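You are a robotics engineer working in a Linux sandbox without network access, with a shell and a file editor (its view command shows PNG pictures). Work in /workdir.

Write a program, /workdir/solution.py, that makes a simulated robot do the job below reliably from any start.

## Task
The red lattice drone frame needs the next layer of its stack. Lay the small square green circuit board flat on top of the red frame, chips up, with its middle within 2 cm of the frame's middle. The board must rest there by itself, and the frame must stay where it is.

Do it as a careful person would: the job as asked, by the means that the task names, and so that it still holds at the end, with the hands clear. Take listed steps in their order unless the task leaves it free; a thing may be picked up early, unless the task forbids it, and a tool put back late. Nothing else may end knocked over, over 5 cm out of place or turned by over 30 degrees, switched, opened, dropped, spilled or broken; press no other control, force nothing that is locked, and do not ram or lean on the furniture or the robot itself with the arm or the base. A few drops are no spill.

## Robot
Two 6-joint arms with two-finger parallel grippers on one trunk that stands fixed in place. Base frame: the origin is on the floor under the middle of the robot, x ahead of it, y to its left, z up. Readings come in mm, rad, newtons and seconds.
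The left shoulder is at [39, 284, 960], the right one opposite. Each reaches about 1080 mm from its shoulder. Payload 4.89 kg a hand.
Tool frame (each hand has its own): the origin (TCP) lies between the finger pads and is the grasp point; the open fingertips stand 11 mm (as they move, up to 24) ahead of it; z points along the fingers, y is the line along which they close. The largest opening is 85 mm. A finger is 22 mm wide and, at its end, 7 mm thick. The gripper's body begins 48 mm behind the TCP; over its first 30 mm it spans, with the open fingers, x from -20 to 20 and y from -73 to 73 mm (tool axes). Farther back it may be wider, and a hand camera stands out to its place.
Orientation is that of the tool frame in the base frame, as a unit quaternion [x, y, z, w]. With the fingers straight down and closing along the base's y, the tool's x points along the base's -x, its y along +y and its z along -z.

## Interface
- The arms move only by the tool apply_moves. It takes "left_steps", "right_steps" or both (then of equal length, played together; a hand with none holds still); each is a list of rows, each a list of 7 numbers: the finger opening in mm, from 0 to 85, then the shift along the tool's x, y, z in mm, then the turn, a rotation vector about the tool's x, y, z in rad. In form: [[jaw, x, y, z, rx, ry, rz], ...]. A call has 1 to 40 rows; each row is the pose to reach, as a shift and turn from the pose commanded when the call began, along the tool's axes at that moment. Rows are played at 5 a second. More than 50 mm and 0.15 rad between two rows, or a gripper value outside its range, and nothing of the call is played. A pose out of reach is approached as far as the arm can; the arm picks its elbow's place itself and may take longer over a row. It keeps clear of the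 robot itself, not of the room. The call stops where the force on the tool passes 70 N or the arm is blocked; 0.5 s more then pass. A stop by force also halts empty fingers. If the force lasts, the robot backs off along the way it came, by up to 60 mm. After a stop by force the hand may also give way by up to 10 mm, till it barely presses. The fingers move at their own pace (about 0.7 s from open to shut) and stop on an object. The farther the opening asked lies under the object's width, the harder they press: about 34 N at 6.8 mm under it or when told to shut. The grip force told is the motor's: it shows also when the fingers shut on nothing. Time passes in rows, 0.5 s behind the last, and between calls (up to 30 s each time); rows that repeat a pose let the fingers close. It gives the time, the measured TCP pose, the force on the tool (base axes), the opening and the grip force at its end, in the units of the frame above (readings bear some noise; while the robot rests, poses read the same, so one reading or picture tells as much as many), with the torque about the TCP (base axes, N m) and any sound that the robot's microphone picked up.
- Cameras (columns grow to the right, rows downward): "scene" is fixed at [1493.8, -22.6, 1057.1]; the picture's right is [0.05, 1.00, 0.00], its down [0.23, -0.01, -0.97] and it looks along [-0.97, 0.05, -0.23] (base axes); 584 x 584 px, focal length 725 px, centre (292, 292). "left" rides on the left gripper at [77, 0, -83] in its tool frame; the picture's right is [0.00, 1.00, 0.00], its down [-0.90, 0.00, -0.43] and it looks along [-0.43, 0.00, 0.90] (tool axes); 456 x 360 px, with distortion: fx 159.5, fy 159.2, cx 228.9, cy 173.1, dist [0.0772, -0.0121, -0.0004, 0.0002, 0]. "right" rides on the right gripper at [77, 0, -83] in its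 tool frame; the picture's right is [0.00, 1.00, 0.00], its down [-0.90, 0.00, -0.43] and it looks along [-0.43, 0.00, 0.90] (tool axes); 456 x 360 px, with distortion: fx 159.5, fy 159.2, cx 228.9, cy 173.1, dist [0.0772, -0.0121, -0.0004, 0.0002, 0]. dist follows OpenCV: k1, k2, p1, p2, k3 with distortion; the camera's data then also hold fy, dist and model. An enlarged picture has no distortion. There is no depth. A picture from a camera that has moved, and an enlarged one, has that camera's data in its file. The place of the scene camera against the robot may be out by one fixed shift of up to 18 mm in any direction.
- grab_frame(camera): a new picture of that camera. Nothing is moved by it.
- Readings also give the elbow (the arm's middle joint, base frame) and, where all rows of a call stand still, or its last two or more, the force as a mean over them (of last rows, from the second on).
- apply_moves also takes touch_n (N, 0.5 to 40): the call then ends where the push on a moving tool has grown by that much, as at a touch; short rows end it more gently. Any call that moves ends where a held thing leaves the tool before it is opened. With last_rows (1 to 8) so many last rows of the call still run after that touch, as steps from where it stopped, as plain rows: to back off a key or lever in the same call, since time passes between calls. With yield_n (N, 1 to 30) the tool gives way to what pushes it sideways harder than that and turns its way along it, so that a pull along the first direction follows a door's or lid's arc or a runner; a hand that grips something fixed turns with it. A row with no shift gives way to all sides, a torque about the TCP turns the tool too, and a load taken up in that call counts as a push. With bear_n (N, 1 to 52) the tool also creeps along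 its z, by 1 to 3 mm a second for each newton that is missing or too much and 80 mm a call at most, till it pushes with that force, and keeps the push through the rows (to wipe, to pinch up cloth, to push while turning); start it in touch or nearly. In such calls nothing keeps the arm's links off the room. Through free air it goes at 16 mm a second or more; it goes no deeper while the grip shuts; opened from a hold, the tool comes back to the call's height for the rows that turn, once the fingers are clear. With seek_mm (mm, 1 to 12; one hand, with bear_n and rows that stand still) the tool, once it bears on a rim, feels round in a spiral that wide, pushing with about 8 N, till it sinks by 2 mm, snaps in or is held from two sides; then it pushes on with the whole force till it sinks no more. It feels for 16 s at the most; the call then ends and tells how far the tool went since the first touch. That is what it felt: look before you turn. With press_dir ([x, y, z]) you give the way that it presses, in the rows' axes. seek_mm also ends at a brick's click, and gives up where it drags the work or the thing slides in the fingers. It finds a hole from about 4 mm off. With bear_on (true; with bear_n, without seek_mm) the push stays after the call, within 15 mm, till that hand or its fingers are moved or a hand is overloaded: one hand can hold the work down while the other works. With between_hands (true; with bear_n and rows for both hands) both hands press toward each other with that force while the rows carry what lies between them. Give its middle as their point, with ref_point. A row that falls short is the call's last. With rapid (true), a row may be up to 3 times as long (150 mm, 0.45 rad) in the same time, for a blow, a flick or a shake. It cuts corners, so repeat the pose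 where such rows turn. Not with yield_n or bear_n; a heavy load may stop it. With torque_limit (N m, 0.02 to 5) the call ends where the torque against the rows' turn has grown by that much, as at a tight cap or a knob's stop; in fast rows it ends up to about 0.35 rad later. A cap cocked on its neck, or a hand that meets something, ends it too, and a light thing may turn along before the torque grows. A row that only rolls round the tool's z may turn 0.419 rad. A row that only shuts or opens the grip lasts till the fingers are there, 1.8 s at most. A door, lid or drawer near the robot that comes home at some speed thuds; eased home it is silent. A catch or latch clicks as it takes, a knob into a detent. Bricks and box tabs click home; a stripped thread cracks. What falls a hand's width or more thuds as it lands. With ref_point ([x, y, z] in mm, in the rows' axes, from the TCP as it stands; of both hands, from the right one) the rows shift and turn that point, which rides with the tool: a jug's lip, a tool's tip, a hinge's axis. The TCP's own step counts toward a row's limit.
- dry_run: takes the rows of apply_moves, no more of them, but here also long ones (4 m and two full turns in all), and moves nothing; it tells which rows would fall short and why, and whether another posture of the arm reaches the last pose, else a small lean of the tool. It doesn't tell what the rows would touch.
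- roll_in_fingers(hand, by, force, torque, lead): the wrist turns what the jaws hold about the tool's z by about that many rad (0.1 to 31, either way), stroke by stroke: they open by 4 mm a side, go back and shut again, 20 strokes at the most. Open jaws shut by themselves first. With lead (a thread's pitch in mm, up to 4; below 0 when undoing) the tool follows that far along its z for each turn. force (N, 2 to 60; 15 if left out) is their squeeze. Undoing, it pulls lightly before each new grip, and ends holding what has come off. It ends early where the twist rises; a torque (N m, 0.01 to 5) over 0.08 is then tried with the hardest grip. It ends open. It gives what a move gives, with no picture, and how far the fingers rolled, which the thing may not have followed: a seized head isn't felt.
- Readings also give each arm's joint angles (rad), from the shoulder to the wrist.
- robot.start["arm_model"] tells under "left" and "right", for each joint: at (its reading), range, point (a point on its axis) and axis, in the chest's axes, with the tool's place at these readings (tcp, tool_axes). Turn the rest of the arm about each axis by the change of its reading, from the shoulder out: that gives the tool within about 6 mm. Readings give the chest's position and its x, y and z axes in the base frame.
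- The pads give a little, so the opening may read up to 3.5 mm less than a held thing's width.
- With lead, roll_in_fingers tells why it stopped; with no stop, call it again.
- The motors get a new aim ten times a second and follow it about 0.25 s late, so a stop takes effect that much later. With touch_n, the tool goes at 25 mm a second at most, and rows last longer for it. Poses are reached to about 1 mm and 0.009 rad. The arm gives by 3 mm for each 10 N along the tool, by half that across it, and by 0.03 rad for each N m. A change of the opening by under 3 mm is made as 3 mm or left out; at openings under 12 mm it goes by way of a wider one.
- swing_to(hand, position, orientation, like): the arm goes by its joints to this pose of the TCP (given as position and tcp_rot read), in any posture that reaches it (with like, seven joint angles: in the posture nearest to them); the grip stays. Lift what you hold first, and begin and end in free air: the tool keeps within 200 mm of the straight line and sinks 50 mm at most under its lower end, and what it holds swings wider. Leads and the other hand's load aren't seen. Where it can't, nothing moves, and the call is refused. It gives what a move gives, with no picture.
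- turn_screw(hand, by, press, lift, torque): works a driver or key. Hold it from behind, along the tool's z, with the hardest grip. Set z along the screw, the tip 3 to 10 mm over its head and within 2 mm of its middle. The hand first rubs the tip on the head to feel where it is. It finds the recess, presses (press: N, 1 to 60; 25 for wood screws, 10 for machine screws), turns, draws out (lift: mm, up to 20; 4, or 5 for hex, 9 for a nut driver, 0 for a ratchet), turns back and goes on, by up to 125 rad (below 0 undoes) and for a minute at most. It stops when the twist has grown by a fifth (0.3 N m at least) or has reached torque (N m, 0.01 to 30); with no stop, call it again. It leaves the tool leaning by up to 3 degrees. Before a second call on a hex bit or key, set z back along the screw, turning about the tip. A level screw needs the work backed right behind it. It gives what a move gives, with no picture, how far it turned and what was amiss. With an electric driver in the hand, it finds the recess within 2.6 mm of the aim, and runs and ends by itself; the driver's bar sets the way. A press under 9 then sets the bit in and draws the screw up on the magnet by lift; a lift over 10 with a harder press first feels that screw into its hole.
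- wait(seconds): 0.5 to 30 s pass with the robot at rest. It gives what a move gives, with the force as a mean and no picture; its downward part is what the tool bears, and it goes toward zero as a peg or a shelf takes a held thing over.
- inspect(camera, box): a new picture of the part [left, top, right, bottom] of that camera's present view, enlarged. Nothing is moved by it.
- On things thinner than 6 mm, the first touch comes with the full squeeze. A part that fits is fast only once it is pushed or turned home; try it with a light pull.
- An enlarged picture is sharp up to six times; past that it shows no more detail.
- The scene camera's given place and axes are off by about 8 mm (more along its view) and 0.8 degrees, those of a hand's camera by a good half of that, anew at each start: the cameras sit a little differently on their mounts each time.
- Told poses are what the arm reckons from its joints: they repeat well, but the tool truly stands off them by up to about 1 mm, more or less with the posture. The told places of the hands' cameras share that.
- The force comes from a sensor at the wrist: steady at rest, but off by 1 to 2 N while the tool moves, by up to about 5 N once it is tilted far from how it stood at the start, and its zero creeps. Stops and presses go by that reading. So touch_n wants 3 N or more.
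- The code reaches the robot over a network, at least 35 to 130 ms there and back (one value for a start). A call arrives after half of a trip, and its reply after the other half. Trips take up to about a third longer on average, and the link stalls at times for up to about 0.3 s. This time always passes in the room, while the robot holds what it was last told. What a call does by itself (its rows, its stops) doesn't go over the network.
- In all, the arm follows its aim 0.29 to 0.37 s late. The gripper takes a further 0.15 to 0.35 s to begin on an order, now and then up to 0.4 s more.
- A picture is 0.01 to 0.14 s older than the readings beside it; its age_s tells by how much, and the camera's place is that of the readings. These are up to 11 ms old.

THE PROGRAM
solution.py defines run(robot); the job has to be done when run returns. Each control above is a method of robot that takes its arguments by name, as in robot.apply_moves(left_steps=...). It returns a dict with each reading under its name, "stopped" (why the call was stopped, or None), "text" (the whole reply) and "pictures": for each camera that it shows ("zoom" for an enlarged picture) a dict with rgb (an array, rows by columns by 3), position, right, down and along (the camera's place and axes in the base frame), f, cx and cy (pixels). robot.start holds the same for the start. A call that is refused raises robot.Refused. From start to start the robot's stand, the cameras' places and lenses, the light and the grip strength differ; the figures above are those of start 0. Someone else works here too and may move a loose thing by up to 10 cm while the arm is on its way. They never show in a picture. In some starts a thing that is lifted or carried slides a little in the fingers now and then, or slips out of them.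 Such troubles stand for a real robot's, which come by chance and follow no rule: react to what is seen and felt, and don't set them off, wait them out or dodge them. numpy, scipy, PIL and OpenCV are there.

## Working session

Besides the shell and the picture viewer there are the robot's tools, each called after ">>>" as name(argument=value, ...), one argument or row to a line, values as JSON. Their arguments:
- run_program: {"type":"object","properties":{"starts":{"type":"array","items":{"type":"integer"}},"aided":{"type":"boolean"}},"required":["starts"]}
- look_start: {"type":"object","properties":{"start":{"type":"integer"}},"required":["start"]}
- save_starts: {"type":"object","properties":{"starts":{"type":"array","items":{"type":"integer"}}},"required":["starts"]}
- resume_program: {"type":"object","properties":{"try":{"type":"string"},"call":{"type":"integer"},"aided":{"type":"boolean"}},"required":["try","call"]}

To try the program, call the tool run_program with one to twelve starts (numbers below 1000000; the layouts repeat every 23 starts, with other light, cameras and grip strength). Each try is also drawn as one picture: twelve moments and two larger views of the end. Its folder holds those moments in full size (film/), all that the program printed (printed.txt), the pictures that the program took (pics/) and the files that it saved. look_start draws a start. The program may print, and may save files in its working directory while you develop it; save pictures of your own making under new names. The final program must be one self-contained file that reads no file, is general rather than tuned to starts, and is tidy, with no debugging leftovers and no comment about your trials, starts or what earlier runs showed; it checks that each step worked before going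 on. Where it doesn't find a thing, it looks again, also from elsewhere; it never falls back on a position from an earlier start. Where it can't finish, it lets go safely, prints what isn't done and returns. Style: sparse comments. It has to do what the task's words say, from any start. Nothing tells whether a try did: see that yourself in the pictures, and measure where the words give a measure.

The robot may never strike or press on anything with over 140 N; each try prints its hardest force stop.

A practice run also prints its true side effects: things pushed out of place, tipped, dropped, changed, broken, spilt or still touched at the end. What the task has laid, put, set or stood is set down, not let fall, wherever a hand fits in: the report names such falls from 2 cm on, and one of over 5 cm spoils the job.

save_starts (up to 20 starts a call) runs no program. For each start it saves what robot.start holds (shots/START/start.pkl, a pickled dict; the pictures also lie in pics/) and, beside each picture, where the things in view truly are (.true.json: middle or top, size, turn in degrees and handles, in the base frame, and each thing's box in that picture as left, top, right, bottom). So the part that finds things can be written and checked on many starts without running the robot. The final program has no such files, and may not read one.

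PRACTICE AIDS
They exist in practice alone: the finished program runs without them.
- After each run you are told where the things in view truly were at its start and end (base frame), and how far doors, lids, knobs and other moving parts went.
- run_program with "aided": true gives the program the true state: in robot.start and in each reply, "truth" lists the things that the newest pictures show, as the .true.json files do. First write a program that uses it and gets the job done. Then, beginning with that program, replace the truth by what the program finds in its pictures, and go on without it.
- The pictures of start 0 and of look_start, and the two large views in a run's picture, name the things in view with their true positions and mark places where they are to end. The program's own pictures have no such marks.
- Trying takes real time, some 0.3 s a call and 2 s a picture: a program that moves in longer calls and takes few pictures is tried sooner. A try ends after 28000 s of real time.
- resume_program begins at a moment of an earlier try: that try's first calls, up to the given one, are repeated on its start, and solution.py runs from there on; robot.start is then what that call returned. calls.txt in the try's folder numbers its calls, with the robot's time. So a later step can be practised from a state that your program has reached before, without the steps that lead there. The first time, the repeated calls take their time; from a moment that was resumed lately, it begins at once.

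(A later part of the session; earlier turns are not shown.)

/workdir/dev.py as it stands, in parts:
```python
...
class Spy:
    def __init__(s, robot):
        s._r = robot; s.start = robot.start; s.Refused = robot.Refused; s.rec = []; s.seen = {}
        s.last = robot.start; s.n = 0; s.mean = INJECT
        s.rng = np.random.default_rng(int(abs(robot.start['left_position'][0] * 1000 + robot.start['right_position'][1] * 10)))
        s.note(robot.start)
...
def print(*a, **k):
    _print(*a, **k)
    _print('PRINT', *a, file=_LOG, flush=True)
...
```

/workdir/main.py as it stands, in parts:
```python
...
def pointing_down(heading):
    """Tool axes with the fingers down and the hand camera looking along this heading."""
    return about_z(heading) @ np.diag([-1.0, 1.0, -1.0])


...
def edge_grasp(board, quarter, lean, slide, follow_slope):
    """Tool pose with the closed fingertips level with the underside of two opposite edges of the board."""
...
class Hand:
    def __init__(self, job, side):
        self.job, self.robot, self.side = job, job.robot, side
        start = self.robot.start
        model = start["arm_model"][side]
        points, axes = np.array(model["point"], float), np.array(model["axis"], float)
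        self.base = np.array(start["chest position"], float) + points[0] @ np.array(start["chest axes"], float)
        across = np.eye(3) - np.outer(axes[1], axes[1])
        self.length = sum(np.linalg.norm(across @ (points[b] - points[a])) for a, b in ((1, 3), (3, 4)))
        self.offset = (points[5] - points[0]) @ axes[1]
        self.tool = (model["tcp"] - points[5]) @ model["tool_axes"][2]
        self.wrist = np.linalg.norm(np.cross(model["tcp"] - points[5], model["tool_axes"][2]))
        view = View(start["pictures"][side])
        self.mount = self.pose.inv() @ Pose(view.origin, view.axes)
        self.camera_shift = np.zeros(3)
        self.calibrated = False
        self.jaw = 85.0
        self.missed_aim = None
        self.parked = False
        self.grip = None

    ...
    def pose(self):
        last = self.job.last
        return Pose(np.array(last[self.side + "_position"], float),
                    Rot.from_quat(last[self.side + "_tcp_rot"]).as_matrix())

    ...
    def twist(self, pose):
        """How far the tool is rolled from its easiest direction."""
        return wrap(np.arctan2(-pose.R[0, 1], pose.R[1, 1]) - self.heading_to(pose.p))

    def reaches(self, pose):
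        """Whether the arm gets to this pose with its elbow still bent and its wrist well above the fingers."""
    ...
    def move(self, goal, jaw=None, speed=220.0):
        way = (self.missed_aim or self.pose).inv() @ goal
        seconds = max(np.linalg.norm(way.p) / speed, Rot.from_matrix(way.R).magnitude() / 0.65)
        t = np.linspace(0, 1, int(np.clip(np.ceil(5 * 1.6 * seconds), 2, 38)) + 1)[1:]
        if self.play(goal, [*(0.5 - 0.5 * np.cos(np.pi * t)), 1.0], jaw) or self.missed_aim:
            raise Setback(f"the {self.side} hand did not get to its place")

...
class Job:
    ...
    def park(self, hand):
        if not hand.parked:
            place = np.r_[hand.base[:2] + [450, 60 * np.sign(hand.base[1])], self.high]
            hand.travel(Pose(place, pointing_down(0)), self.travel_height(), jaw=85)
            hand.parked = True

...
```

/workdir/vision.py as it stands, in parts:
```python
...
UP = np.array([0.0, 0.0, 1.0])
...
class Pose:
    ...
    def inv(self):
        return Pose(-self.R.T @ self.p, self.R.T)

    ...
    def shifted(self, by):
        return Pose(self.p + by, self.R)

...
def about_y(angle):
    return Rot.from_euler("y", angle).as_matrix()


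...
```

```bash
cd /workdir && cut -c1-240 runs/012_start10/log.txt | head -190
```

```text
    TRUTH speed [820.0, -100.0, 753.0] 0.0 0 [750.0, 756.0]
    TRUTH red p [875.0, 221.0, 769.0] 0.0 0 [749.0, 790.0]
    PIC 0 grab_frame
play right [ 538.9 -153.2 1019.9] [ 538.9 -153.3 1020.1] 85.2 [0.1, -0.4, -0.4] 3 1.4 
play right [ 509.9 -479.9 1019.9] [ 509.9 -480.3 1019.6] 85.2 [0.8, 0.8, 0.5] 13 4.7 
play left [ 760.9  235.6 1019.9] [ 761.1  235.5 1019.7] 85.2 [-0.4, 1.1, 0.0] 6 6.6 
    PIC 1 grab_frame
    PIC 2 inspect
frame [880.8 224.1 741.5] 0.39
    PIC 3 grab_frame
play left [ 762.3 -116.7  871.5] [ 760.3 -116.5  872. ] 85.2 [-0.2, 1.0, 0.3] 15 10.8 
    PIC 4 grab_frame
board left [826.  -96.5 744.5] False
play left [806.2 -83.2 871.5] [806.2 -82.5 871.4] 85.2 [-0.4, 0.5, 0.2] 4 12.3 
    PIC 5 grab_frame
    PIC 6 inspect
board left [824.8 -96.6 744.5] (array([827.2, -97.9, 739.4]), array([-179.9,    1.3]), (True, np.float64(0.28574898738707677)))
grasp left 4.19 [827.6 -97.9 762.5] [ 0.1 -8.  -0. ]
play left [828.2 -97.9 841.5] [828.1 -98.2 841.3] 64.4 [0.3, 0.8, 0.7] 9 15.1 
play left [828.2 -97.9 802.8] [828.2 -98.3 802.9] 64.4 [-0.3, 0.6, 1.2] 3 16.4 
    PIC 7 inspect
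track [827.2 -97.9 739.4] (array([824.2, -94.9, 743. ]), array([0.2, 0.7]), (True, np.float64(0.3153302063337094)))
play left [825.3 -94.9 796.3] [825.4 -94.2 796.2] 64.4 [0.0, 0.5, 0.3] 3 17.9 
    PIC 8 inspect
track [824.2 -94.9 743. ] (array([824.5, -94.7, 742.9]), array([0.2, 0.8]), (True, np.float64(0.30957526133641106)))
play left [825.5 -94.7 736.3] [825.3 -94.5 768.9] 64.4 [-0.1, 0.1, 1.3] 23 21.2 stopped in row 13 (left hand): the force on the tool changed by as muc
depth -7.61 True
    TRUTH speed [819.0, -95.0, 753.0] 0.0 0 [750.0, 756.0]
play left [824.6 -94.5 773.1] [824.3 -94.3 773.8] 41.6 [-0.6, 1.1, 0.3] 6 23.8 
    PIC 9 inspect
track [824.5 -94.7 742.9] (array([823.1, -89.9, 743.5]), array([0.4, 1.1]), (True, np.float64(0.316020769102359)))
calibrated 749.68 [-0.9 -4.4 -6.1]
    TRUTH speed [819.0, -95.0, 764.0] 0.0 0 [761.0, 767.0]
play left [824.3 -94.3 785.8] [824.5 -94.3 784.8] 41.6 [-0.2, -0.1, 0.1] 3 25.2 
    PIC 10 inspect
track [823.4 -94.3 760.7] (array([823. , -94.3, 761.1]), array([0.3, 0.9]), (True, np.float64(0.31856249378552026)))
lay 0.41 [876.8 226.  813.4]
    TRUTH speed [820.0, -95.0, 803.0] 0.0 0 [800.0, 805.0]
play left [824.5 -94.3 822.8] [825.4 -94.3 823.3] 41.6 [0.4, 0.5, 0.2] 3 26.7 
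    TRUTH speed [859.0, 87.0, 759.0] 25.0 17 [750.0, 768.0]
    TRUTH olive [825.0, 21.0, 763.0] -4.0 3 [743.0, 783.0]
play left [876.8 226.  822.8] [858.7 115.5 824.1] 35.2 [-0.5, 0.2, 0.0] 18 29.4 stopped in row 11 (left hand): the held thing left the tool; the comma
PRINT Setback: the board left the fingers
    TRUTH speed [859.0, 87.0, 759.0] 25.0 16 [750.0, 767.0]
    TRUTH olive [825.0, 21.0, 763.0] -4.0 4 [742.0, 784.0]
play left [858.7 115.5 824.1] [858.8 115.7 824. ] 52.4 [0.0, 0.7, 0.3] 6 32.0 
play left [858.8 115.7 849. ] [858.6 115.5 849.3] 52.4 [-0.1, 0.7, -0.4] 4 33.5 
play left [835.1 124.5 879.7] [835.2 124.2 880.1] 85.2 [0.1, 0.5, -0.7] 4 35.0 
    PIC 11 grab_frame
    PIC 12 inspect
board left [864.4  84.7 752.7] (array([864. ,  85.6, 753.4]), array([-155.3,   18.7]), (True, np.float64(0.27546173408934843)))
grasp left 4.64 [856.9 100.8 773.3] [-65.3   0.    0.4]
play left [856.7 100.7 849.7] [856.7 101.  849. ] 52.4 [-0.2, 0.9, 0.1] 11 38.3 
play left [856.7 100.7 799. ] [857.8 101.  802.3] 52.8 [-0.5, 1.6, 8.1] 3 39.6 
    PIC 13 inspect
track [864.   85.6 753.4] (array([861.4,  84.2, 755.3]), array([-154.4,   17.3]), (True, np.float64(0.287097360113991)))
play left [854.2  99.3 790.9] [854.8  98.3 791.8] 54.3 [1.7, -0.5, 7.0] 3 41.1 
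    PIC 14 inspect
track [861.4  84.2 755.3] (array([861.1,  84.2, 755.6]), array([-154.7,   16.9]), (True, np.float64(0.3755703499369046)))
play left [853.9  99.3 791.1] [853.1 100.  789.6] 55.2 [1.0, 1.1, 4.9] 3 42.6 
    PIC 15 inspect
track [861.1  84.2 755.6] (array([861.2,  84. , 755.3]), array([24.9, 16.9]), (True, np.float64(0.4345679941421627)))
play left [854.   99.1 790.8] [853.3  99.6 789.2] 54.9 [-0.9, 1.5, 3.3] 3 44.1 
    PIC 16 inspect
track [861.2  84.  755.3] (array([861. ,  84.1, 755.6]), array([25.1, 16.6]), (True, np.float64(0.422518877121344)))
play left [853.9  99.3 770.1] [853.1  99.2 787.4] 55.2 [-1.0, 0.5, 2.6] 7 45.6 stopped in row 4 (left hand): the force on the tool changed by as much
depth -13.79 True
PRINT Setback: a finger met something beside the board
play left [852.9  99.1 812.4] [852.9  99.2 811.8] 52.4 [-0.1, 0.9, 0.2] 4 47.1 
play left [852.9  99.2 849.7] [852.8  99.1 850. ] 52.4 [-0.2, 0.9, -0.3] 3 48.5 
play left [842.3  94.6 879.7] [843.   94.9 879.2] 85.2 [0.3, 0.4, -0.6] 11 51.4 
    PIC 17 grab_frame
    PIC 18 inspect
board left [863.3  85.2 752.7] (array([863.3,  86.1, 753.6]), array([-155. ,   16.8]), (True, np.float64(0.33599753273931665)))
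grasp left 4.91 [860.3  92.9 776.4] [-65.    0.   -0.4]
play left [860.5  93.  849.7] [859.6  93.2 849.4] 52.4 [0.4, 0.8, 0.5] 11 54.6 
play left [860.5  93.  802. ] [860.8  92.3 802.4] 52.4 [-0.3, 0.4, 2.2] 3 56.0 
    PIC 19 inspect
track [863.3  86.1 753.6] (array([861.3,  84. , 755.2]), array([25.3, 16.6]), (True, np.float64(0.3686745604341805)))
play left [858.4  90.9 793.7] [858.3  91.  793.5] 52.4 [-0.3, 0.2, 0.3] 3 57.5 
    PIC 20 inspect
track [861.3  84.  755.2] (array([861.2,  84.2, 755.6]), array([-154.6,   16. ]), (True, np.float64(0.291933930589272)))
    TRUTH speed [859.0, 87.0, 757.0] 24.0 9 [750.0, 765.0]
    TRUTH olive [826.0, 21.0, 765.0] -4.0 9 [735.0, 794.0]
play left [858.2  91.1 773. ] [858.3  90.9 778.6] 52.4 [-0.2, 0.8, 2.2] 8 60.0 stopped in row 8 (left hand): the force on the tool changed by as much
depth -2.09 True
    TRUTH speed [859.0, 89.0, 758.0] 25.0 15 [750.0, 767.0]
    TRUTH olive [825.0, 21.0, 763.0] -4.0 4 [741.0, 785.0]
play left [858.3  90.9 780. ] [858.2  90.9 779.1] 42.0 [-0.4, 1.0, 0.5] 6 62.3 
    PIC 21 inspect
track [861.2  84.2 755.6] (array([861.4,  85.7, 755.4]), array([-154.4,   15.9]), (True, np.float64(0.29562592641809254)))
    TRUTH speed [859.0, 88.0, 771.0] 25.0 15 [762.0, 779.0]
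    TRUTH olive [824.0, 19.0, 762.0] -4.0 2 [745.0, 779.0]
play left [858.3  90.9 791.1] [858.4  90.9 791.4] 42.0 [0.2, 1.5, -0.5] 3 63.8 
    PIC 22 inspect
track [861.6  85.7 767.7] None
lay 0.63 [877.2 227.2 814.2]
    TRUTH speed [859.0, 88.0, 808.0] 25.0 14 [800.0, 815.0]
play left [858.4  90.9 828.7] [858.3  91.  828.1] 42.0 [0.0, 1.0, -1.7] 3 65.4 
    TRUTH speed [804.0, 117.0, 752.0] 173.0 176 [748.0, 756.0]
    TRUTH red p [875.0, 222.0, 769.0] 1.0 0 [749.0, 790.0]
    TRUTH olive [824.0, 19.0, 762.0] 4.0 1 [747.0, 778.0]
play left [877.2 227.2 828.7] [869.8 174.1 829.3] 34.8 [0.0, 0.8, 0.0] 25 68.8 stopped in row 14 (left hand): the held thing left the tool; the comma
PRINT Setback: the board left the fingers
    TRUTH olive [824.0, 19.0, 762.0] 4.0 2 [745.0, 779.0]
play left [869.8 174.1 829.3] [869.9 174.5 829.5] 52.0 [0.0, 0.5, 0.3] 6 71.1 
play left [869.8 176.4 854.4] [869.7 176.  854.4] 52.0 [-0.4, 1.0, -0.2] 3 72.4 
play left [845.6 181.4 879.7] [845.4 181.8 879.2] 85.2 [-0.1, 0.7, -0.5] 6 74.3 
    PIC 23 grab_frame
board left [806.1 116.5 752.7] False
play left [784.  125.5 879.7] [784.1 125.6 880.5] 85.2 [0.3, 1.1, -0.4] 5 76.1 
    PIC 24 grab_frame
    PIC 25 inspect
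board left [806.6 116.7 752.7] (array([808. , 116.4, 750.1]), array([82.8,  1.2]), (False, np.float64(0.04259981486072549)))
grasp left 4.81 [808.  116.4 772.9] [-97.2   0.    0. ]
play left [ 451.7   62.4 1019.9] [ 451.8   62.7 1019.8] 85.2 [-0.2, 0.4, -0.5] 15 80.3 
    PIC 26 grab_frame
play left [808.  116.4 849.7] [807.3 117.8 849. ] 52.0 [-1.1, 1.1, -0.3] 16 84.3 
play left [808.  116.4 798.6] [807.6 116.6 798.4] 52.0 [0.1, 0.7, -0.3] 3 85.7 
    PIC 27 inspect
track [808.  116.4 750.1] (array([803.9, 113.8, 750.7]), array([172.8,   4.1]), (False, np.float64(0.06441123637107186)))
play left [803.9 113.8 789.2] [803.9 113.5 789.5] 52.0 [0.2, 1.0, 0.1] 3 87.2 
    PIC 28 inspect
track [803.9 113.8 750.7] (array([803.8, 113.8, 751.1]), array([82.9,  4.4]), (False, np.float64(0.06418527892362431)))
play left [803.8 113.8 768.5] [804.4 114.4 770.7] 52.0 [-0.5, 0.6, 1.1] 8 90.0 stopped in row 8 (left hand): the force on the tool changed by as much
depth 1.33 True
    TRUTH speed [805.0, 117.0, 752.0] 173.0 176 [748.0, 756.0]
play left [804.4 114.4 772.1] [804.1 114.2 772.3] 42.0 [-0.9, 1.9, 3.0] 6 92.5 
    PIC 29 inspect
track [803.8 113.8 751.1] (array([805.4, 116.2, 754.8]), array([171.5,   4.9]), (False, np.float64(0.29984995458859404)))
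    TRUTH speed [804.0, 117.0, 763.0] 173.0 176 [759.0, 768.0]
play left [804.1 114.2 784.3] [804.1 114.3 783.8] 42.0 [-0.1, 1.0, 0.0] 3 94.1 
    PIC 30 inspect
track [805.4 116.3 766.3] (array([805.1, 115.6, 765.3]), array([82.5,  4.5]), (False, np.float64(0.2782652345271843)))
aside [440.   80.  749.7] [140.] 1 0
    TRUTH speed [805.0, 117.0, 803.0] 173.0 176 [798.0, 807.0]
play left [804.1 114.3 823.2] [804.2 114.1 823.1] 42.0 [-0.5, 0.9, -0.9] 3 95.8 
    TRUTH speed [439.0, 82.0, 807.0] 173.0 173 [801.0, 813.0]
play left [439.8  80.1 823.2] [439.5  80.6 823.7] 41.6 [0.4, 0.9, -0.3] 20 100.5 
    TRUTH speed [439.0, 82.0, 770.0] 173.0 173 [764.0, 776.0]
play left [439.8  80.1 786.2] [439.7  80.7 786.5] 41.6 [-0.3, 0.5, 0.3] 4 102.0 
    TRUTH speed [439.0, 81.0, 757.0] 173.0 173 [752.0, 763.0]
play left [439.8  80.1 760.3] [439.9  79.6 773.7] 41.6 [-0.1, 1.2, 1.3] 10 104.0 stopped in row 7 (left hand): the force on the tool changed by as much
set down [ 0.1 -0.5  5.4] 5.91 True
    TRUTH speed [438.0, 80.0, 752.0] 173.0 176 [748.0, 756.0]
play left [439.9  79.6 773.7] [439.9  79.6 773.8] 54.3 [-0.2, 1.4, 0.5] 6 106.5 
play left [440.7  79.5 798.8] [440.6  80.1 798.7] 54.3 [-0.8, 0.9, -0.5] 4 108.0 
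play left [440.6  80.1 849.7] [440.7  79.7 850.3] 54.3 [-0.1, 1.0, 0.0] 3 109.4 
play left [423.2  94.7 879.7] [423.3  95.1 879.4] 85.2 [-0.6, 0.8, -0.7] 13 112.7 
    PIC 31 grab_frame
    PIC 32 inspect
board left [441.2  79.3 752.7] (array([442.8,  77.6, 747.7]), array([83. ,  3.6]), (False, np.float64(0.03634568146702331)))
grasp left 4.34 [442.8  77.6 770.5] [-7.  0.  0.]
play left [ 451.7   62.4 1019.9] [ 452.2   62.4 1019.7] 85.2 [-0.1, 1.6, -0.6] 7 115.2 
    PIC 33 grab_frame
play left [442.8  77.6 849.7] [443.6  78.  849.6] 52.4 [-0.6, 1.3, 0.0] 9 117.8 
play left [442.8  77.6 796.1] [441.9  77.4 796.1] 52.4 [-1.2, 1.6, 0.8] 3 119.2 
    PIC 34 inspect
track [442.8  77.6 747.7] (array([432.5,  84. , 731.7]), array([-162.5,  111.6]), (True, np.float64(0.24695278289053318)))
PRINT Setback: the board has been moved
play left [441.9  77.5 821.1] [441.8  77.9 821. ] 52.4 [-0.6, 1.5, -0.4] 3 120.7 
play left [441.8  77.9 849.7] [442.1  77.7 849.9] 52.4 [-0.3, 1.0, -0.3] 3 122.0 
play left [423.2  95.1 879.7] [424.   94.3 879.3] 85.2 [-0.4, 0.4, 0.0] 9 124.5 
    PIC 35 grab_frame
    PIC 36 inspect
board left [441.2  79.2 752.7] (array([443. ,  77.5, 747.4]), array([173.1,   3.7]), (False, np.float64(0.03330054291162595)))
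grasp left 4.69 [443.   77.5 770.2] [-6.9  0.   0. ]
play left [ 451.7   62.4 1019.9] [ 451.7   62.4 1020. ] 85.2 [-0.9, 1.2, -0.1] 7 127.0 
    PIC 37 grab_frame
play left [443.   77.5 849.7] [442.9  77.9 849.7] 52.4 [-0.7, 1.0, -0.6] 9 129.6 
play left [443.   77.5 795.8] [443.2  77.5 795.8] 52.4 [-0.7, 0.6, 0.4] 3 130.9 
    PIC 38 inspect
track [443.   77.5 747.4] (array([441.8,  80.3, 751.2]), array([83.4,  1.5]), (False, np.float64(0.039719125097987015)))
play left [441.8  80.3 789.6] [442.2  79.5 790. ] 52.4 [0.0, 1.7, -0.4] 3 132.5 
    PIC 39 inspect
track [441.8  80.3 751.2] (array([441.7,  80.3, 750.9]), array([83.3,  1.6]), (False, np.float64(0.07527631236541603)))
play left [441.7  80.3 768.4] [441.8  80.3 770.5] 52.4 [-0.6, 1.5, 0.7] 8 135.1 stopped in row 8 (left hand): the force on the tool changed by as much
depth 1.39 True
play left [441.8  80.3 771.9] [441.7  80.1 772.3] 42.0 [-0.1, 1.3, 2.7] 6 137.7 
    PIC 40 inspect
track [441.7  80.3 750.9] (array([441.1,  80.4, 752.2]), array([83.6,  1.2]), (False, np.float64(0.12596359690252265)))
    TRUTH speed [438.0, 80.0, 764.0] 173.0 176 [759.0, 768.0]
play left [441.7  80.1 784.3] [441.7  80.4 784. ] 42.0 [-0.3, 1.1, -0.3] 3 139.2 
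    PIC 41 inspect
track [441.1  80.7 763.9] (array([441. ,  80.8, 763.4]), array([-96.5,   1.2]), (False, np.float64(0.11904728504810747)))
aside [440.   90.  749.7] [140.8] 1 0
    TRUTH speed [437.0, 81.0, 801.0] 173.0 177 [797.0, 805.0]
play left [441.7  80.4 821.5] [441.6  80.4 821.7] 42.0 [-0.5, 0.7, -1.0] 3 140.9 
    TRUTH speed [436.0, 90.0, 800.0] 173.0 176 [796.0, 805.0]
play left [440.7  89.6 821.5] [440.4  89.4 820.7] 42.0 [-0.5, 0.9, -0.4] 3 142.2 
```

```bash
cd /workdir && cut -c1-260 runs/012_start10/log.txt | sed -n 190,300p; wc -l runs/012_start10/log.txt
```

```text
play left [440.7  89.6 821.5] [440.4  89.4 820.7] 42.0 [-0.5, 0.9, -0.4] 3 142.2 
    TRUTH speed [437.0, 91.0, 765.0] 173.0 176 [760.0, 769.0]
play left [440.7  89.6 784.5] [441.1  90.5 785. ] 42.0 [-0.1, 0.6, -0.1] 4 143.8 
    TRUTH speed [437.0, 90.0, 752.0] 173.0 176 [748.0, 756.0]
play left [440.7  89.6 762.2] [440.7  89.5 772.5] 42.0 [-0.5, 1.1, 0.2] 9 145.8 stopped in row 8 (left hand): the force on the tool changed by as much
set down [ 0.  -0.1  2.3] 2.25 True
play left [440.7  89.5 772.5] [440.7  89.5 772.5] 53.6 [-0.7, 1.1, -0.5] 6 148.2 
play left [440.7  89.5 797.5] [440.6  89.5 797.2] 53.6 [-0.1, 1.0, 0.2] 4 149.7 
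play left [440.6  89.5 849.7] [440.8  89.3 850.2] 53.6 [-0.5, 1.0, -0.4] 3 151.0 
play left [421.9 105.8 879.7] [422.  106.  879.5] 85.2 [0.1, 0.8, -0.8] 9 153.5 
    PIC 42 grab_frame
    PIC 43 inspect
board left [439.8  88.9 752.7] (array([441.5,  87.2, 747.4]), array([173. ,   3.6]), (False, np.float64(0.03927227306164839)))
play left [427.4  88.9 849.7] [427.4  89.2 849.2] 52.4 [0.5, 0.6, 2.5] 34 161.4 
    TEXT left hand out of reach, approached as far as the arm can: row 2 (row 2: the arm would meet the robot's body; short by 25.0 mm and 0.0 rad)
play left [427.4  88.9 792.7] [427.   89.2 832.3] 52.4 [0.3, 0.2, 2.5] 4 162.5 
PRINT Setback: the left hand did not get to its place
play left [427.   89.1 857.3] [426.7  88.8 896.5] 52.4 [0.7, 0.3, 1.7] 7 164.7 
PRINT Setback: the left hand did not get to its place
play left [421.7 104.5 879.7] [422.1 104.5 919.2] 85.2 [-0.5, 1.3, 0.2] 34 172.2 
PRINT Setback: the left hand did not get to its place
play left [421.7 104.5 879.7] [422.1 104.4 919.2] 85.2 [-0.3, 1.5, 0.1] 3 173.5 
PRINT Setback: the left hand did not get to its place
play left [421.7 104.5 879.7] [422.1 104.4 919.2] 85.2 [-0.3, 1.3, 0.0] 3 174.8 
PRINT Setback: the left hand did not get to its place
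play left [421.7 104.5 879.7] [422.1 104.4 919.2] 85.2 [-0.4, 1.3, -0.1] 3 176.2 
PRINT Setback: the left hand did not get to its place
play left [421.7 104.5 879.7] [422.1 104.4 919.2] 85.2 [-0.6, 1.5, -0.1] 3 177.5 
PRINT Setback: the left hand did not get to its place
play left [421.7 104.5 879.7] [422.1 104.4 919.2] 85.2 [-0.2, 1.4, -0.1] 3 178.8 
PRINT Setback: the left hand did not get to its place
play left [421.7 104.5 879.7] [422.1 104.4 919.2] 85.2 [-0.5, 1.5, 0.0] 3 180.1 
PRINT Setback: the left hand did not get to its place
play left [421.7 104.5 879.7] [422.1 104.5 919.2] 85.2 [-0.1, 1.4, 0.0] 3 181.4 
PRINT Setback: the left hand did not get to its place
play left [421.7 104.5 879.7] [422.1 104.4 919.2] 85.2 [-0.3, 1.5, -0.1] 3 182.8 
PRINT Setback: the left hand did not get to its place
play left [421.7 104.5 879.7] [422.1 104.4 919.2] 85.2 [-0.3, 1.4, 0.1] 3 184.1 
PRINT Setback: the left hand did not get to its place
play left [421.7 104.5 879.7] [422.1 104.4 919.2] 85.2 [-0.6, 1.6, 0.1] 3 185.4 
PRINT Setback: the left hand did not get to its place
play left [421.7 104.5 879.7] [422.1 104.4 919.2] 85.2 [-0.3, 1.4, 0.1] 3 186.7 
PRINT Setback: the left hand did not get to its place
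play left [421.7 104.5 879.7] [422.1 104.4 919.2] 85.2 [-0.5, 1.8, 0.3] 3 188.1 
PRINT Setback: the left hand did not get to its place
play left [421.7 104.5 879.7] [422.1 104.4 919.2] 85.2 [-0.3, 1.6, -0.1] 3 189.4 
PRINT Setback: the left hand did not get to its place
play left [421.7 104.5 879.7] [422.1 104.4 919.2] 85.2 [0.0, 1.6, 0.0] 3 190.7 
PRINT Setback: the left hand did not get to its place
play left [421.7 104.5 879.7] [422.1 104.4 919.2] 85.2 [-0.3, 1.4, -0.2] 3 192.0 
PRINT Setback: the left hand did not get to its place
play left [421.7 104.5 879.7] [422.1 104.4 919.2] 85.2 [-0.4, 1.3, 0.0] 3 193.3 
PRINT Setback: the left hand did not get to its place
play left [421.7 104.5 879.7] [422.1 104.4 919.2] 85.2 [-0.3, 1.6, 0.1] 3 194.7 
PRINT Setback: the left hand did not get to its place
play left [421.7 104.5 879.7] [422.1 104.4 919.2] 85.2 [-0.2, 1.6, 0.1] 3 196.0 
PRINT Setback: the left hand did not get to its place
play left [421.7 104.5 879.7] [422.1 104.4 919.2] 85.2 [-0.4, 1.4, 0.2] 3 197.3 
PRINT Setback: the left hand did not get to its place
play left [421.7 104.5 879.7] [422.1 104.4 919.2] 85.2 [-0.2, 1.6, 0.0] 3 198.6 
PRINT Setback: the left hand did not get to its place
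play left [421.7 104.5 879.7] [422.1 104.4 919.2] 85.2 [-0.3, 1.7, 0.0] 3 199.9 
PRINT Setback: the left hand did not get to its place
play left [ 509.9  480.1 1019.9] [ 510.1  480.2 1059.6] 85.2 [-0.6, 0.7, -0.6] 16 203.9 
PRINT Setback: the left hand did not get to its place
PRINT Not done: the board is not on the frame.
255 runs/012_start10/log.txt
```

```bash
cd /workdir && cat exp.py | head -80; grep -rl "dry_run" --include=*.py . ; grep -rh -i "out of reach" runs/*/printed.txt runs/*/log.txt 2>/dev/null | cut -c1-250 | sort | uniq -c | sort -rn | head; ls runs | tr '\n' ' '
```

```text
LEAN = -20
def Ry(a): return Rot.from_euler('y', a, degrees=True).as_matrix()
def run(robot):
    spy = Spy(robot)
    job = Job(spy); job.bench = 749.5
    L, h = job.hands
    job.park(L)
    def board():
        c, yaw, tilt, ft = spy.seen['speed controller board']
        return np.array([c[0], c[1], 750.]), np.radians(yaw), tilt, c[2]
    s = board()[0][1] + 200
    ends = [np.array([470, -80 + s, 797.]), np.array([470, 60 + s, 797.])]
    moves = 0
    for rnd in range(6):
        b, yaw, tilt, z = board()
        if min(tilt, 180 - tilt) > 8 or z > 756:
            print('stuck', b, tilt, z); return
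        head = 0.5 + wrap(4 * (yaw - 0.5)) / 4
        R = pointing_down(head) @ Ry(LEAN)
        g = Pose(b - R @ [-np.sign(LEAN) * 8, 0, fingertips(52)], R)
        h.travel(g.shifted(15 * UP), 860, jaw=52)
        h.view()
        h.feel(-22 * UP)
        h.set_jaw(35, -(fingertips(42) - fingertips(52) - 0.5) * R[:, 2])
        h.holding = True
        t0 = board()[2]
        grip = h.pose.inv() @ Pose(b, about_z(head))
        try:
            h.move(h.pose.shifted(47 * UP), speed=100)
            while moves < 16:
                h.move(Pose(ends[moves % 2], about_z(head)) @ grip.inv(), speed=160); moves += 1
                if abs(board()[2] - t0) > 1.5 : print('pivot', moves, board()[2] - t0, board()[3], job.last['time_s']); t0 = board()[2]
            h.move(h.pose.shifted(-20 * UP)); h.feel(-35 * UP); h.holding = False; h.set_jaw(56); h.move(h.pose.shifted(80 * UP))
            return
        except Setback as e:
            h.set_jaw(56); h.move(h.pose.shifted(80 * UP)); h.view()
            print('drop', moves, board(), job.last['time_s'], e)
      8     TEXT left hand out of reach, approached as far as the arm can: row 6 (row 6: joint 3 at its end (1 is at the shoulder); short by 6.0 mm and 0.052 rad)
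      7 Setback: the board is out of reach
      7 PRINT Setback: the board is out of reach
      6     TEXT left hand out of reach, approached as far as the arm can: row 7 (row 7: joint 3 at its end (1 is at the shoulder); short by 7.0 mm and 0.07 rad)
      5     TEXT left hand out of reach, approached as far as the arm can: row 1 (row 1: joint 3 at its end (1 is at the shoulder); short by 7.0 mm and 0.017 rad)
      4     TEXT left hand out of reach, approached as far as the arm can: row 1 (row 1: joint 3 at its end (1 is at the shoulder); short by 6.0 mm and 0.035 rad)
      3     TEXT left hand out of reach, approached as far as the arm can: row 6 (row 6: joint 3 at its end (1 is at the shoulder); short by 5.0 mm and 0.052 rad)
      3     TEXT left hand out of reach, approached as far as the arm can: row 1 (row 1: joint 3 at its end (1 is at the shoulder); short by 8.0 mm and 0.017 rad)
      3     TEXT left hand out of reach, approached as far as the arm can: row 1 (row 1: joint 3 at its end (1 is at the shoulder); short by 13.0 mm and 0.017 rad)
      3     TEXT left hand out of reach, approached as far as the arm can: row 1 (row 1: joint 3 at its end (1 is at the shoulder); short by 10.0 mm and 0.017 rad)
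002_start1 004_start1 005_start4 006_start0 007_start1 007_start10 007_start11 007_start12 007_start2 007_start3 007_start4 007_start5 007_start6 007_start7 007_start8 007_start9 008_start10 008_start11 008_start13 008_start14 008_start15 008_start16 008_start17 008_start2 008_start5 008_start7 008_start8 008_start9 009_start10 009_start13 010_start0 011_start1 011_start10 011_start12 011_start13 012_start0 012_start1 012_start10 012_start12 012_start13 012_start15 
```

View /workdir/start0/pics/000_scene.png

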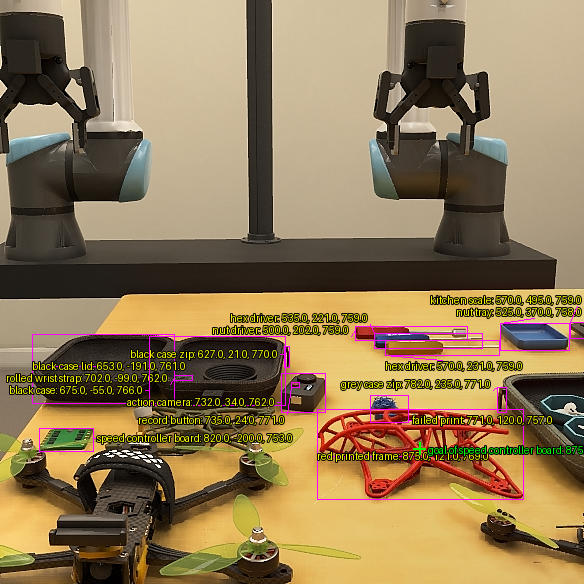

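```bash
cd /workdir && cat > exp.py <<'EOF'

def run(robot):
    spy = Spy(robot)
    job = Job(spy); job.bench = 749.5
    L, R = job.hands
    job.park(R)
    def rows(h, poses):
        out = []
        for p in poses:
            w = h.pose.inv() @ p
            out.append([52.0, *w.p.tolist(), *Rot.from_matrix(w.R).as_rotvec().tolist()])
        return out
    L.move(Pose(np.array([440., 90, 900]), pointing_down(0)))
    import time
    for place in ((440, 90), (440, -10)):
      for q in range(4):
        b = Pose(np.array([*place, 750.]), np.eye(3))
        g = edge_grasp(b, q, np.radians(62), 0, True)
        g2 = Pose(g.p + 20 * UP, g.R @ about_y(-np.radians(104)))
        t = time.time()
        try:
            r = robot.dry_run(left_steps=rows(L, [g.shifted(90 * UP), g, g2, g2.shifted(60 * UP)]))
            print(place, q, round(L.twist(g), 2), L.reaches(g), {k: v for k, v in r.items() if k not in ('pictures',) and not k.startswith(('left_', 'right_', 'chest'))}, round(time.time() - t, 2))
        except robot.Refused as e:
            print(q, 'refused', e)
    # commanded pose after falling short
    L.move(Pose(np.array([850., 200, 950]), pointing_down(0)))
    for _ in range(1):
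        r = robot.apply_moves(left_steps=[[85, -x, 0, 0, 0, 0, 0] for x in (30, 60, 90, 120, 150, 150)])
        print(r['left_position'], r['stopped'], [l for l in r['text'].splitlines() if 'reach' in l])
    for _ in range(2):
        r = robot.apply_moves(left_steps=[[85, x, 0, 0, 0, 0, 0] for x in (15, 30, 30)])
        print(r['left_position'], r['stopped'], [l for l in r['text'].splitlines() if 'reach' in l])
EOF
cat vision.py main.py dev.py exp.py > solution.py
```

```text
(no output)
```

>>> run_program(
  starts=[0],
  aided=true,
)

```text
start 0: the program ran to its end; ended at 14 s after 14 calls; force stops 0; side effects: none; picture: runs/013_start0/film.png
truly, at the start (base frame, mm): speed controller board middle [820.0, -200.0, 753.0], turned 0.0 degrees; red printed frame middle [875.0, 121.0, 769.0], turned 0.0 degrees; hex driver middle [535.0, 221.0, 759.0], turned 92.0 degrees; nut driver middle [500.0, 202.0, 759.0], turned 86.0 degrees; hex driver middle [570.0, 231.0, 759.0], turned 88.0 degrees; black case lid middle [653.0, -191.0, 761.0], turned to 180.0 degrees (shut 0.0, open 180.0); nut tray middle [525.0, 370.0, 758.0], turned 0.0 degrees; black case zip middle [627.0, 21.0, 770.0], slid to 0.0 (shut 0.0, open 98.0); kitchen scale tare button middle [508.0, 453.0, 769.0], slid to -0.0 (shut 0.0, open 2.0); rolled wrist strap middle [702.0, -99.0, 762.0], turned -6.0 degrees; grey case zip middle [782.0, 235.0, 771.0], slid to -0.0 (shut 0.0, open 143.0); black case middle [675.0, -55.0, 766.0], turned -6.0 degrees; failed print middle [771.0, 120.0, 757.0], turned 0.0 degrees; record button middle [735.0, 24.0, 771.0], slid to -0.0 (shut 0.0, open 2.0); action camera middle [732.0, 34.0, 762.0], turned -20.0 degrees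; kitchen scale middle [570.0, 495.0, 759.0], turned -90.0 degrees
truly, at the end (base frame, mm): speed controller board middle [820.0, -200.0, 753.0], turned 0.0 degrees; red printed frame middle [875.0, 121.0, 769.0], turned 0.0 degrees; rear right ducted propeller middle [846.0, 281.0, 780.0], turned to 0.0 degrees (shut 0.0, open 360.0); front right ducted propeller middle [901.0, 281.0, 780.0], turned to 0.0 degrees (shut 0.0, open 360.0); grey case zip middle [782.0, 235.0, 771.0], slid to -0.0 (shut 0.0, open 143.0); ducted mini drone middle [869.0, 320.0, 783.0], turned -1.0 degrees; grey case middle [853.0, 328.0, 767.0], turned 1.0 degrees; rear left ducted propeller middle [847.0, 360.0, 780.0], turned to 0.0 degrees (shut 0.0, open 360.0); failed print middle [771.0, 120.0, 757.0], turned 0.0 degrees; front left ducted propeller middle [901.0, 359.0, 780.0], turned to 0.0 degrees (shut 0.0, open 360.0); front left yellow propeller middle [1010.0, 158.0, 767.0], turned to 0.0 degrees (shut 0.0, open 360.0); front right yellow propeller middle [1020.0, 296.0, 767.0], turned to 0.0 degrees (shut 0.0, open 360.0); small quadcopter middle [1084.0, 230.0, 780.0], turned 1.0 degrees; propeller nut middle [921.0, -19.0, 787.0], turned 0.0 degrees; anticlockwise green propeller middle [928.0, -32.0, 780.0], turned 0.0 degrees; record button middle [735.0, 24.0, 771.0], slid to -0.0 (shut 0.0, open 2.0)
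truly, parts that move: black case lid turns from 0 (shut) to 180 (open) degrees: 180 at the start, 180 to 180 on the way, 180 at the end; black case zip slides from 0 (shut) to 98 (open) mm: 0 at the start, 0 to 0 on the way, 0 at the end; kitchen scale tare button slides from 0 (shut) to 2 (open) mm: -0 at the start, -0 to -0 on the way, -0 at the end; grey case zip slides from 0 (shut) to 143 (open) mm: -0 at the start, -0 to -0 on the way, -0 at the end; record button slides from 0 (shut) to 2 (open) mm: -0 at the start, -0 to -0 on the way, -0 at the end; rear right ducted propeller turns from 0 (shut) to 360 (open) degrees: 0 at the start, 0 to 0 on the way, 0 at the end; front right ducted propeller turns from 0 (shut) to 360 (open) degrees: 0 at the start, 0 to 0 on the way, 0 at the end; rear left ducted propeller turns from 0 (shut) to 360 (open) degrees: 0 at the start, 0 to 0 on the way, 0 at the end
.0, 'tilt': 0, 'foot_top_z': [749.0, 790.0]}, {'name': 'nut driver', 'centre': [500.0, 202.0, 759.0], 'size': [155.0, 20.0, 17.0], 'yaw': 86.0, 'tilt': 0, 'foot_top_z': [750.0, 767.0]}, {'name': 'hex driver', 'centre': [535.0, 221.0, 759.0], 'size': [152.0, 20.0, 17.0], 'yaw': 92.0, 'tilt': 0, 'foot_top_z': [750.0, 767.0]}, {'name': 'hex driver', 'centre': [570.0, 231.0, 759.0], 'size': [152.0, 20.0, 17.0], 'yaw': 88.0, 'tilt': 0, 'foot_top_z': [750.0, 767.0]}, {'name': 'black case zip', 'centre': [627.0, 21.0, 770.0], 'handles': [[627.0, 22.0, 765.0]], 'moves': 'slides', 'axis': [0.99, -0.11, 0.0], 'now': 0.0, 'shut_open': [0.0, 98.0]}, {'name': 'black case', 'centre': [675.0, -55.0, 766.0], 'size': [184.0, 133.0, 32.0], 'yaw': -6.0, 'tilt': 0, 'foot_top_z': [750.0, 782.0]}, {'name': 'lens hood', 'centre': [704.0, -46.0, 765.0], 'size': [63.0, 63.0, 22.0], 'yaw':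 -6.0, 'tilt': 0, 'foot_top_z': [754.0, 776.0]}, {'name': 'nut tray', 'centre': [525.0, 370.0, 758.0], 'size': [85.0, 70.0, 16.0], 'yaw': 0.0, 'tilt': 0, 'foot_top_z': [750.0, 766.0]}, {'name': 'action camera', 'centre': [732.0, 34.0, 762.0], 'size': [58.0, 36.0, 25.0], 'yaw': -20.0, 'tilt': 0, 'foot_top_z': [750.0, 775.0]}, {'name': 'record button', 'centre': [735.0, 24.0, 771.0], 'handles': [[735.0, 24.0, 773.0]], 'moves': 'slides', 'axis': [0.0, 0.0, -1.0], 'now': -0.0, 'shut_open': [0.0, 2.0]}, {'name': 'rolled wrist strap', 'centre': [702.0, -99.0, 762.0], 'size': [23.0, 23.0, 16.0], 'yaw': -6.0, 'tilt': 0, 'foot_top_z': [754.0, 770.0]}, {'name': 'failed print', 'centre': [771.0, 120.0, 757.0], 'size': [42.0, 36.0, 14.0], 'yaw': 0.0, 'tilt': 0, 'foot_top_z': [750.0, 765.0]}, {'name': 'black case lid', 'centre': [653.0, -191.0, 761.0], 'handles': [[646.0, -254.0, 777.0]], 'moves': 'turns', 'axis': [0.99, -0.11, 0.0], 'pivot': [660.0, -123.0, 783.0], 'now': 180.0, 'shut_open': [0.0, 180.0]}, {'name': 'kitchen scale tare button', 'centre': [508.0, 453.0, 769.0], 'handles': [[508.0, 453.0, 771.0]], 'moves': 'slides', 'axis': [0.0, 0.0, -1.0], 'now': -0.0, 'shut_open': [0.0, 2.0]}, {'name': 'grey case zip', 'centre': [782.0, 235.0, 771.0], 'handles': [[782.0, 235.0, 766.0]], 'moves': 'slides', 'axis': [1.0, 0.01, 0.0], 'now': -0.0, 'shut_open': [0.0, 143.0]}]} 0.13
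[927.8, 200.4, 948.7] None ['left hand out of reach, approached as far as the arm can: row 3 (row 3: joint 3 at its end (1 is at the shoulder); short by 12.0 mm and 0.0 rad)']
[897.6, 200.9, 949.4] None []
[867.9, 200.6, 948.9] None []
```

```bash
cd /workdir && sed "s/'truth': .*//" runs/013_start0/printed.txt | cut -c1-900
```

```text
(440, 90) 0 0.7 False {'stopped': None, 'text': 'every row is in reach', 'every row is in reach': '', 
(440, 90) 1 2.26 False {'stopped': None, 'text': 'every row is in reach', 'every row is in reach': '', 
(440, 90) 2 -2.4 True {'stopped': None, 'text': 'left hand would fall short: row 1, 2, 3, 4 (row 1: joint 6 at its end (1 is at the shoulder); short by 6.0 mm and 0.436 rad; another posture of the arm reaches the last pose)', 'left hand would fall short': 'row 1, 2, 3, 4 (row 1: joint 6 at its end (1 is at the shoulder); short by 6.0 mm and 0.436 rad; another posture of the arm reaches the last pose)', 
(440, 90) 3 -0.83 False {'stopped': None, 'text': 'every row is in reach', 'every row is in reach': '', 
(440, -10) 0 0.83 False {'stopped': None, 'text': 'every row is in reach', 'every row is in reach': '', 
(440, -10) 1 2.4 True {'stopped': None, 'text': 'every row is in reach', 'every row is in reach': '', 
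(440, -10) 2 -2.27 True {'stopped': None, 'text': 'left hand would fall short: row 1, 2, 3, 4 (row 1: joint 6 at its end (1 is at the shoulder); short by 20.0 mm and 0.559 rad; another posture of the arm reaches the last pose)', 'left hand would fall short': 'row 1, 2, 3, 4 (row 1: joint 6 at its end (1 is at the shoulder); short by 20.0 mm and 0.559 rad; another posture of the arm reaches the last pose)', 
(440, -10) 3 -0.71 False {'stopped': None, 'text': 'every row is in reach', 'every row is in reach': '', 
[927.8, 200.4, 948.7] None ['left hand out of reach, approached as far as the arm can: row 3 (row 3: joint 3 at its end (1 is at the shoulder); short by 12.0 mm and 0.0 rad)']
[897.6, 200.9, 949.4] None []
[867.9, 200.6, 948.9] None []
```

```bash
cd /workdir && ls runs/012_start10 && head -5 runs/012_start10/calls.txt && python -c "
import pickle, numpy as np
s=pickle.load(open('shots/0/start.pkl','rb'))
m=s['arm_model']['left']
print(m['range'], m['at'])
"; for f in runs/008_start*/log.txt runs/012_start*/log.txt runs/011*/log.txt; do grep -m1 "^frame" $f | cut -c1-40 | tr '\n' ' '; grep -m1 "^track" $f | cut -c1-60; done
```

```text
calls.txt
film
film.png
log.txt
pics
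printed.txt
rec.pkl
solution.py
1 0.1 s grab_frame
2 1.4 s apply_moves
3 4.7 s apply_moves
4 6.6 s apply_moves
5 6.7 s grab_frame
[[-2.96706, 2.96706], [-1.65806, 1.95477], [0.0, 0.0], [0.03491, 2.86234], [-1.15192, 4.76475], [-2.96706, 2.96706], [-3.05433, 3.05433]] [0.15167, 0.0274, 0.0, 1.86506, 1.89194, 1.57097, 0.15149]
frame [880.6 224.  741.8] 0.41 (np.float frame [878.6 169.4 739.1] -0.16 (np.floa frame [878.4 219.5 744.4] 0.9 (np.float6 frame [881.9 171.3 736.6] 1.06 (np.float frame [875.6 163.4 746.1] -0.24 (np.floa frame [884.6 175.3 742.1] 1.21 (np.float frame [873.  167.2 743.9] -0.16 (np.floa frame [876.4 171.2 746.9] 0.59 (np.float frame [875.7 168.6 747.3] -0.14 (np.floa frame [880.7 218.  751. ] 0.05 (np.float frame [877.3 168.2 752.2] -0.02 (np.floa frame [878.4 119.8 741.9] 0.75 (np.float frame [876.1 119.2 741.7] 0.05 track [ 825.7 -201.9  739.7] (array([ 823.3, -198.2,  745. ]
frame [870.3 217.4 740.7] 0.6 track [ 817.1 -100.7  740. ] (array([ 817.7, -102.5,  742.6]
frame [880.8 224.1 741.5] 0.39 track [827.2 -97.9 739.4] (array([824.2, -94.9, 743. ]), arr
frame [870.8 122.6 751.2] -0.05 track [ 820.2 -197.4  748.4] (array([ 814.2, -198.2,  748.8]
frame [878.5 219.4 744.2] 0.89 track [ 823.6 -100.7  744.2] (array([ 822.8, -100. ,  746.4]
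frame [875.6 163.4 746. ] -0.22 track [ 820.7 -156.6  743.5] (array([ 821.6, -154.2,  747.2]
```

View /workdir/runs/012_start10/film.png

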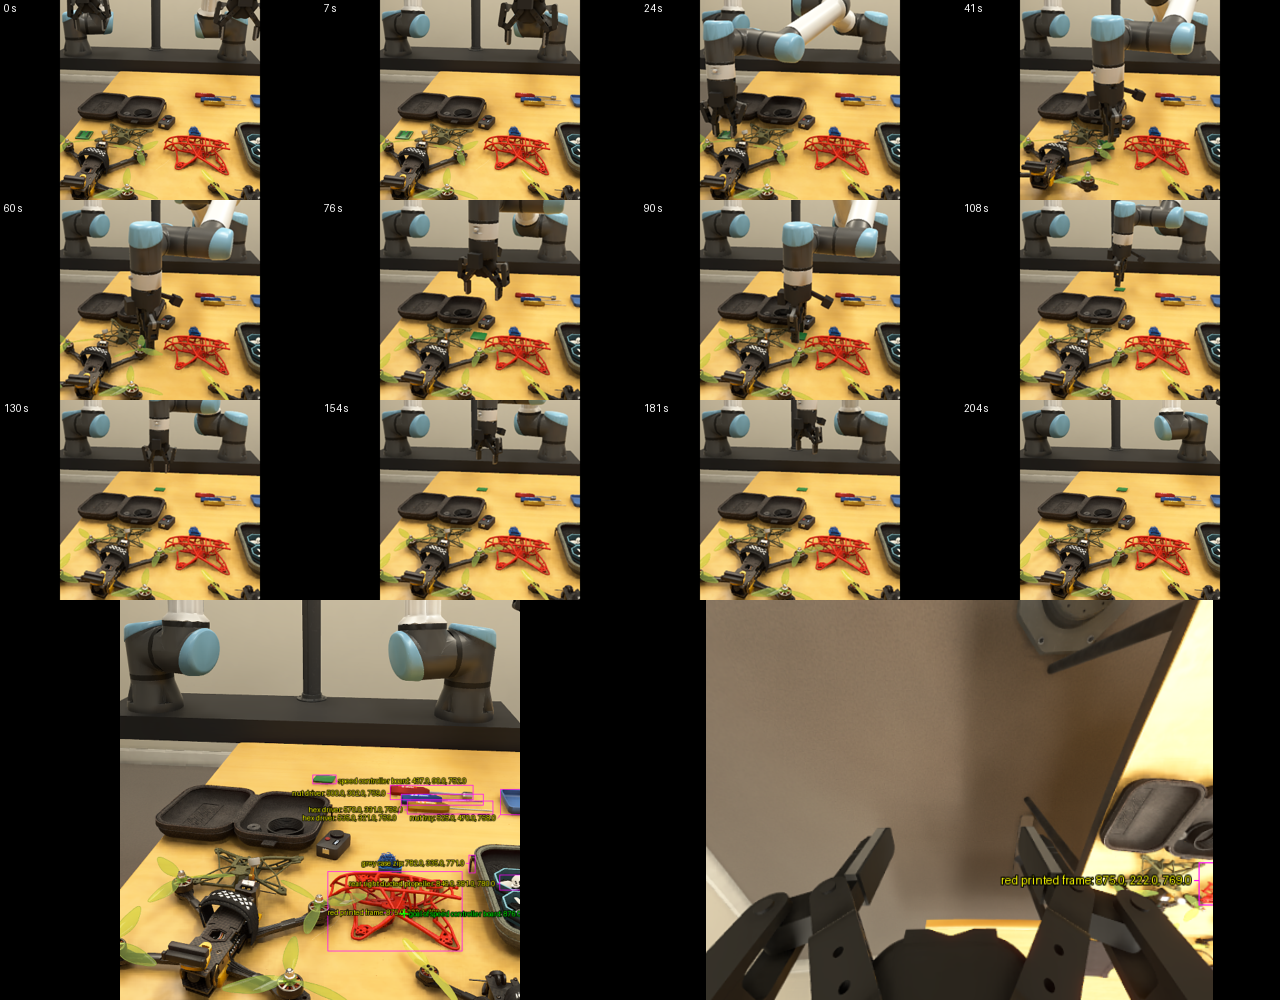

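```bash
cd /workdir && cat > show.py <<'EOF'
import pickle, sys, numpy as np, cv2
run = sys.argv[1]; idx = [int(a) for a in sys.argv[2:]]
rec = pickle.load(open(f'runs/{run}/rec.pkl', 'rb'))
ims = []
for i in idx:
    pic = list(rec[i][2].values())[0]
    im = np.asarray(pic['rgb'], np.uint8)[:, :, ::-1]
    s = 400 / im.shape[0]
    im = cv2.resize(im, None, fx=s, fy=s, interpolation=cv2.INTER_AREA if s < 1 else cv2.INTER_CUBIC)
    im = np.ascontiguousarray(im); cv2.putText(im, str(i), (5, 20), 0, 0.7, (0, 0, 255), 2)
    ims.append(im)
rows = [np.hstack(ims[k:k + 3]) for k in range(0, len(ims), 3)]
w = max(r.shape[1] for r in rows)
cv2.imwrite('my/show.png', np.vstack([np.pad(r, ((0, 0), (0, w - r.shape[1]), (0, 0))) for r in rows]))
EOF
python show.py 012_start10 11 13 14 26 34 38
```

```text
(no output)
```

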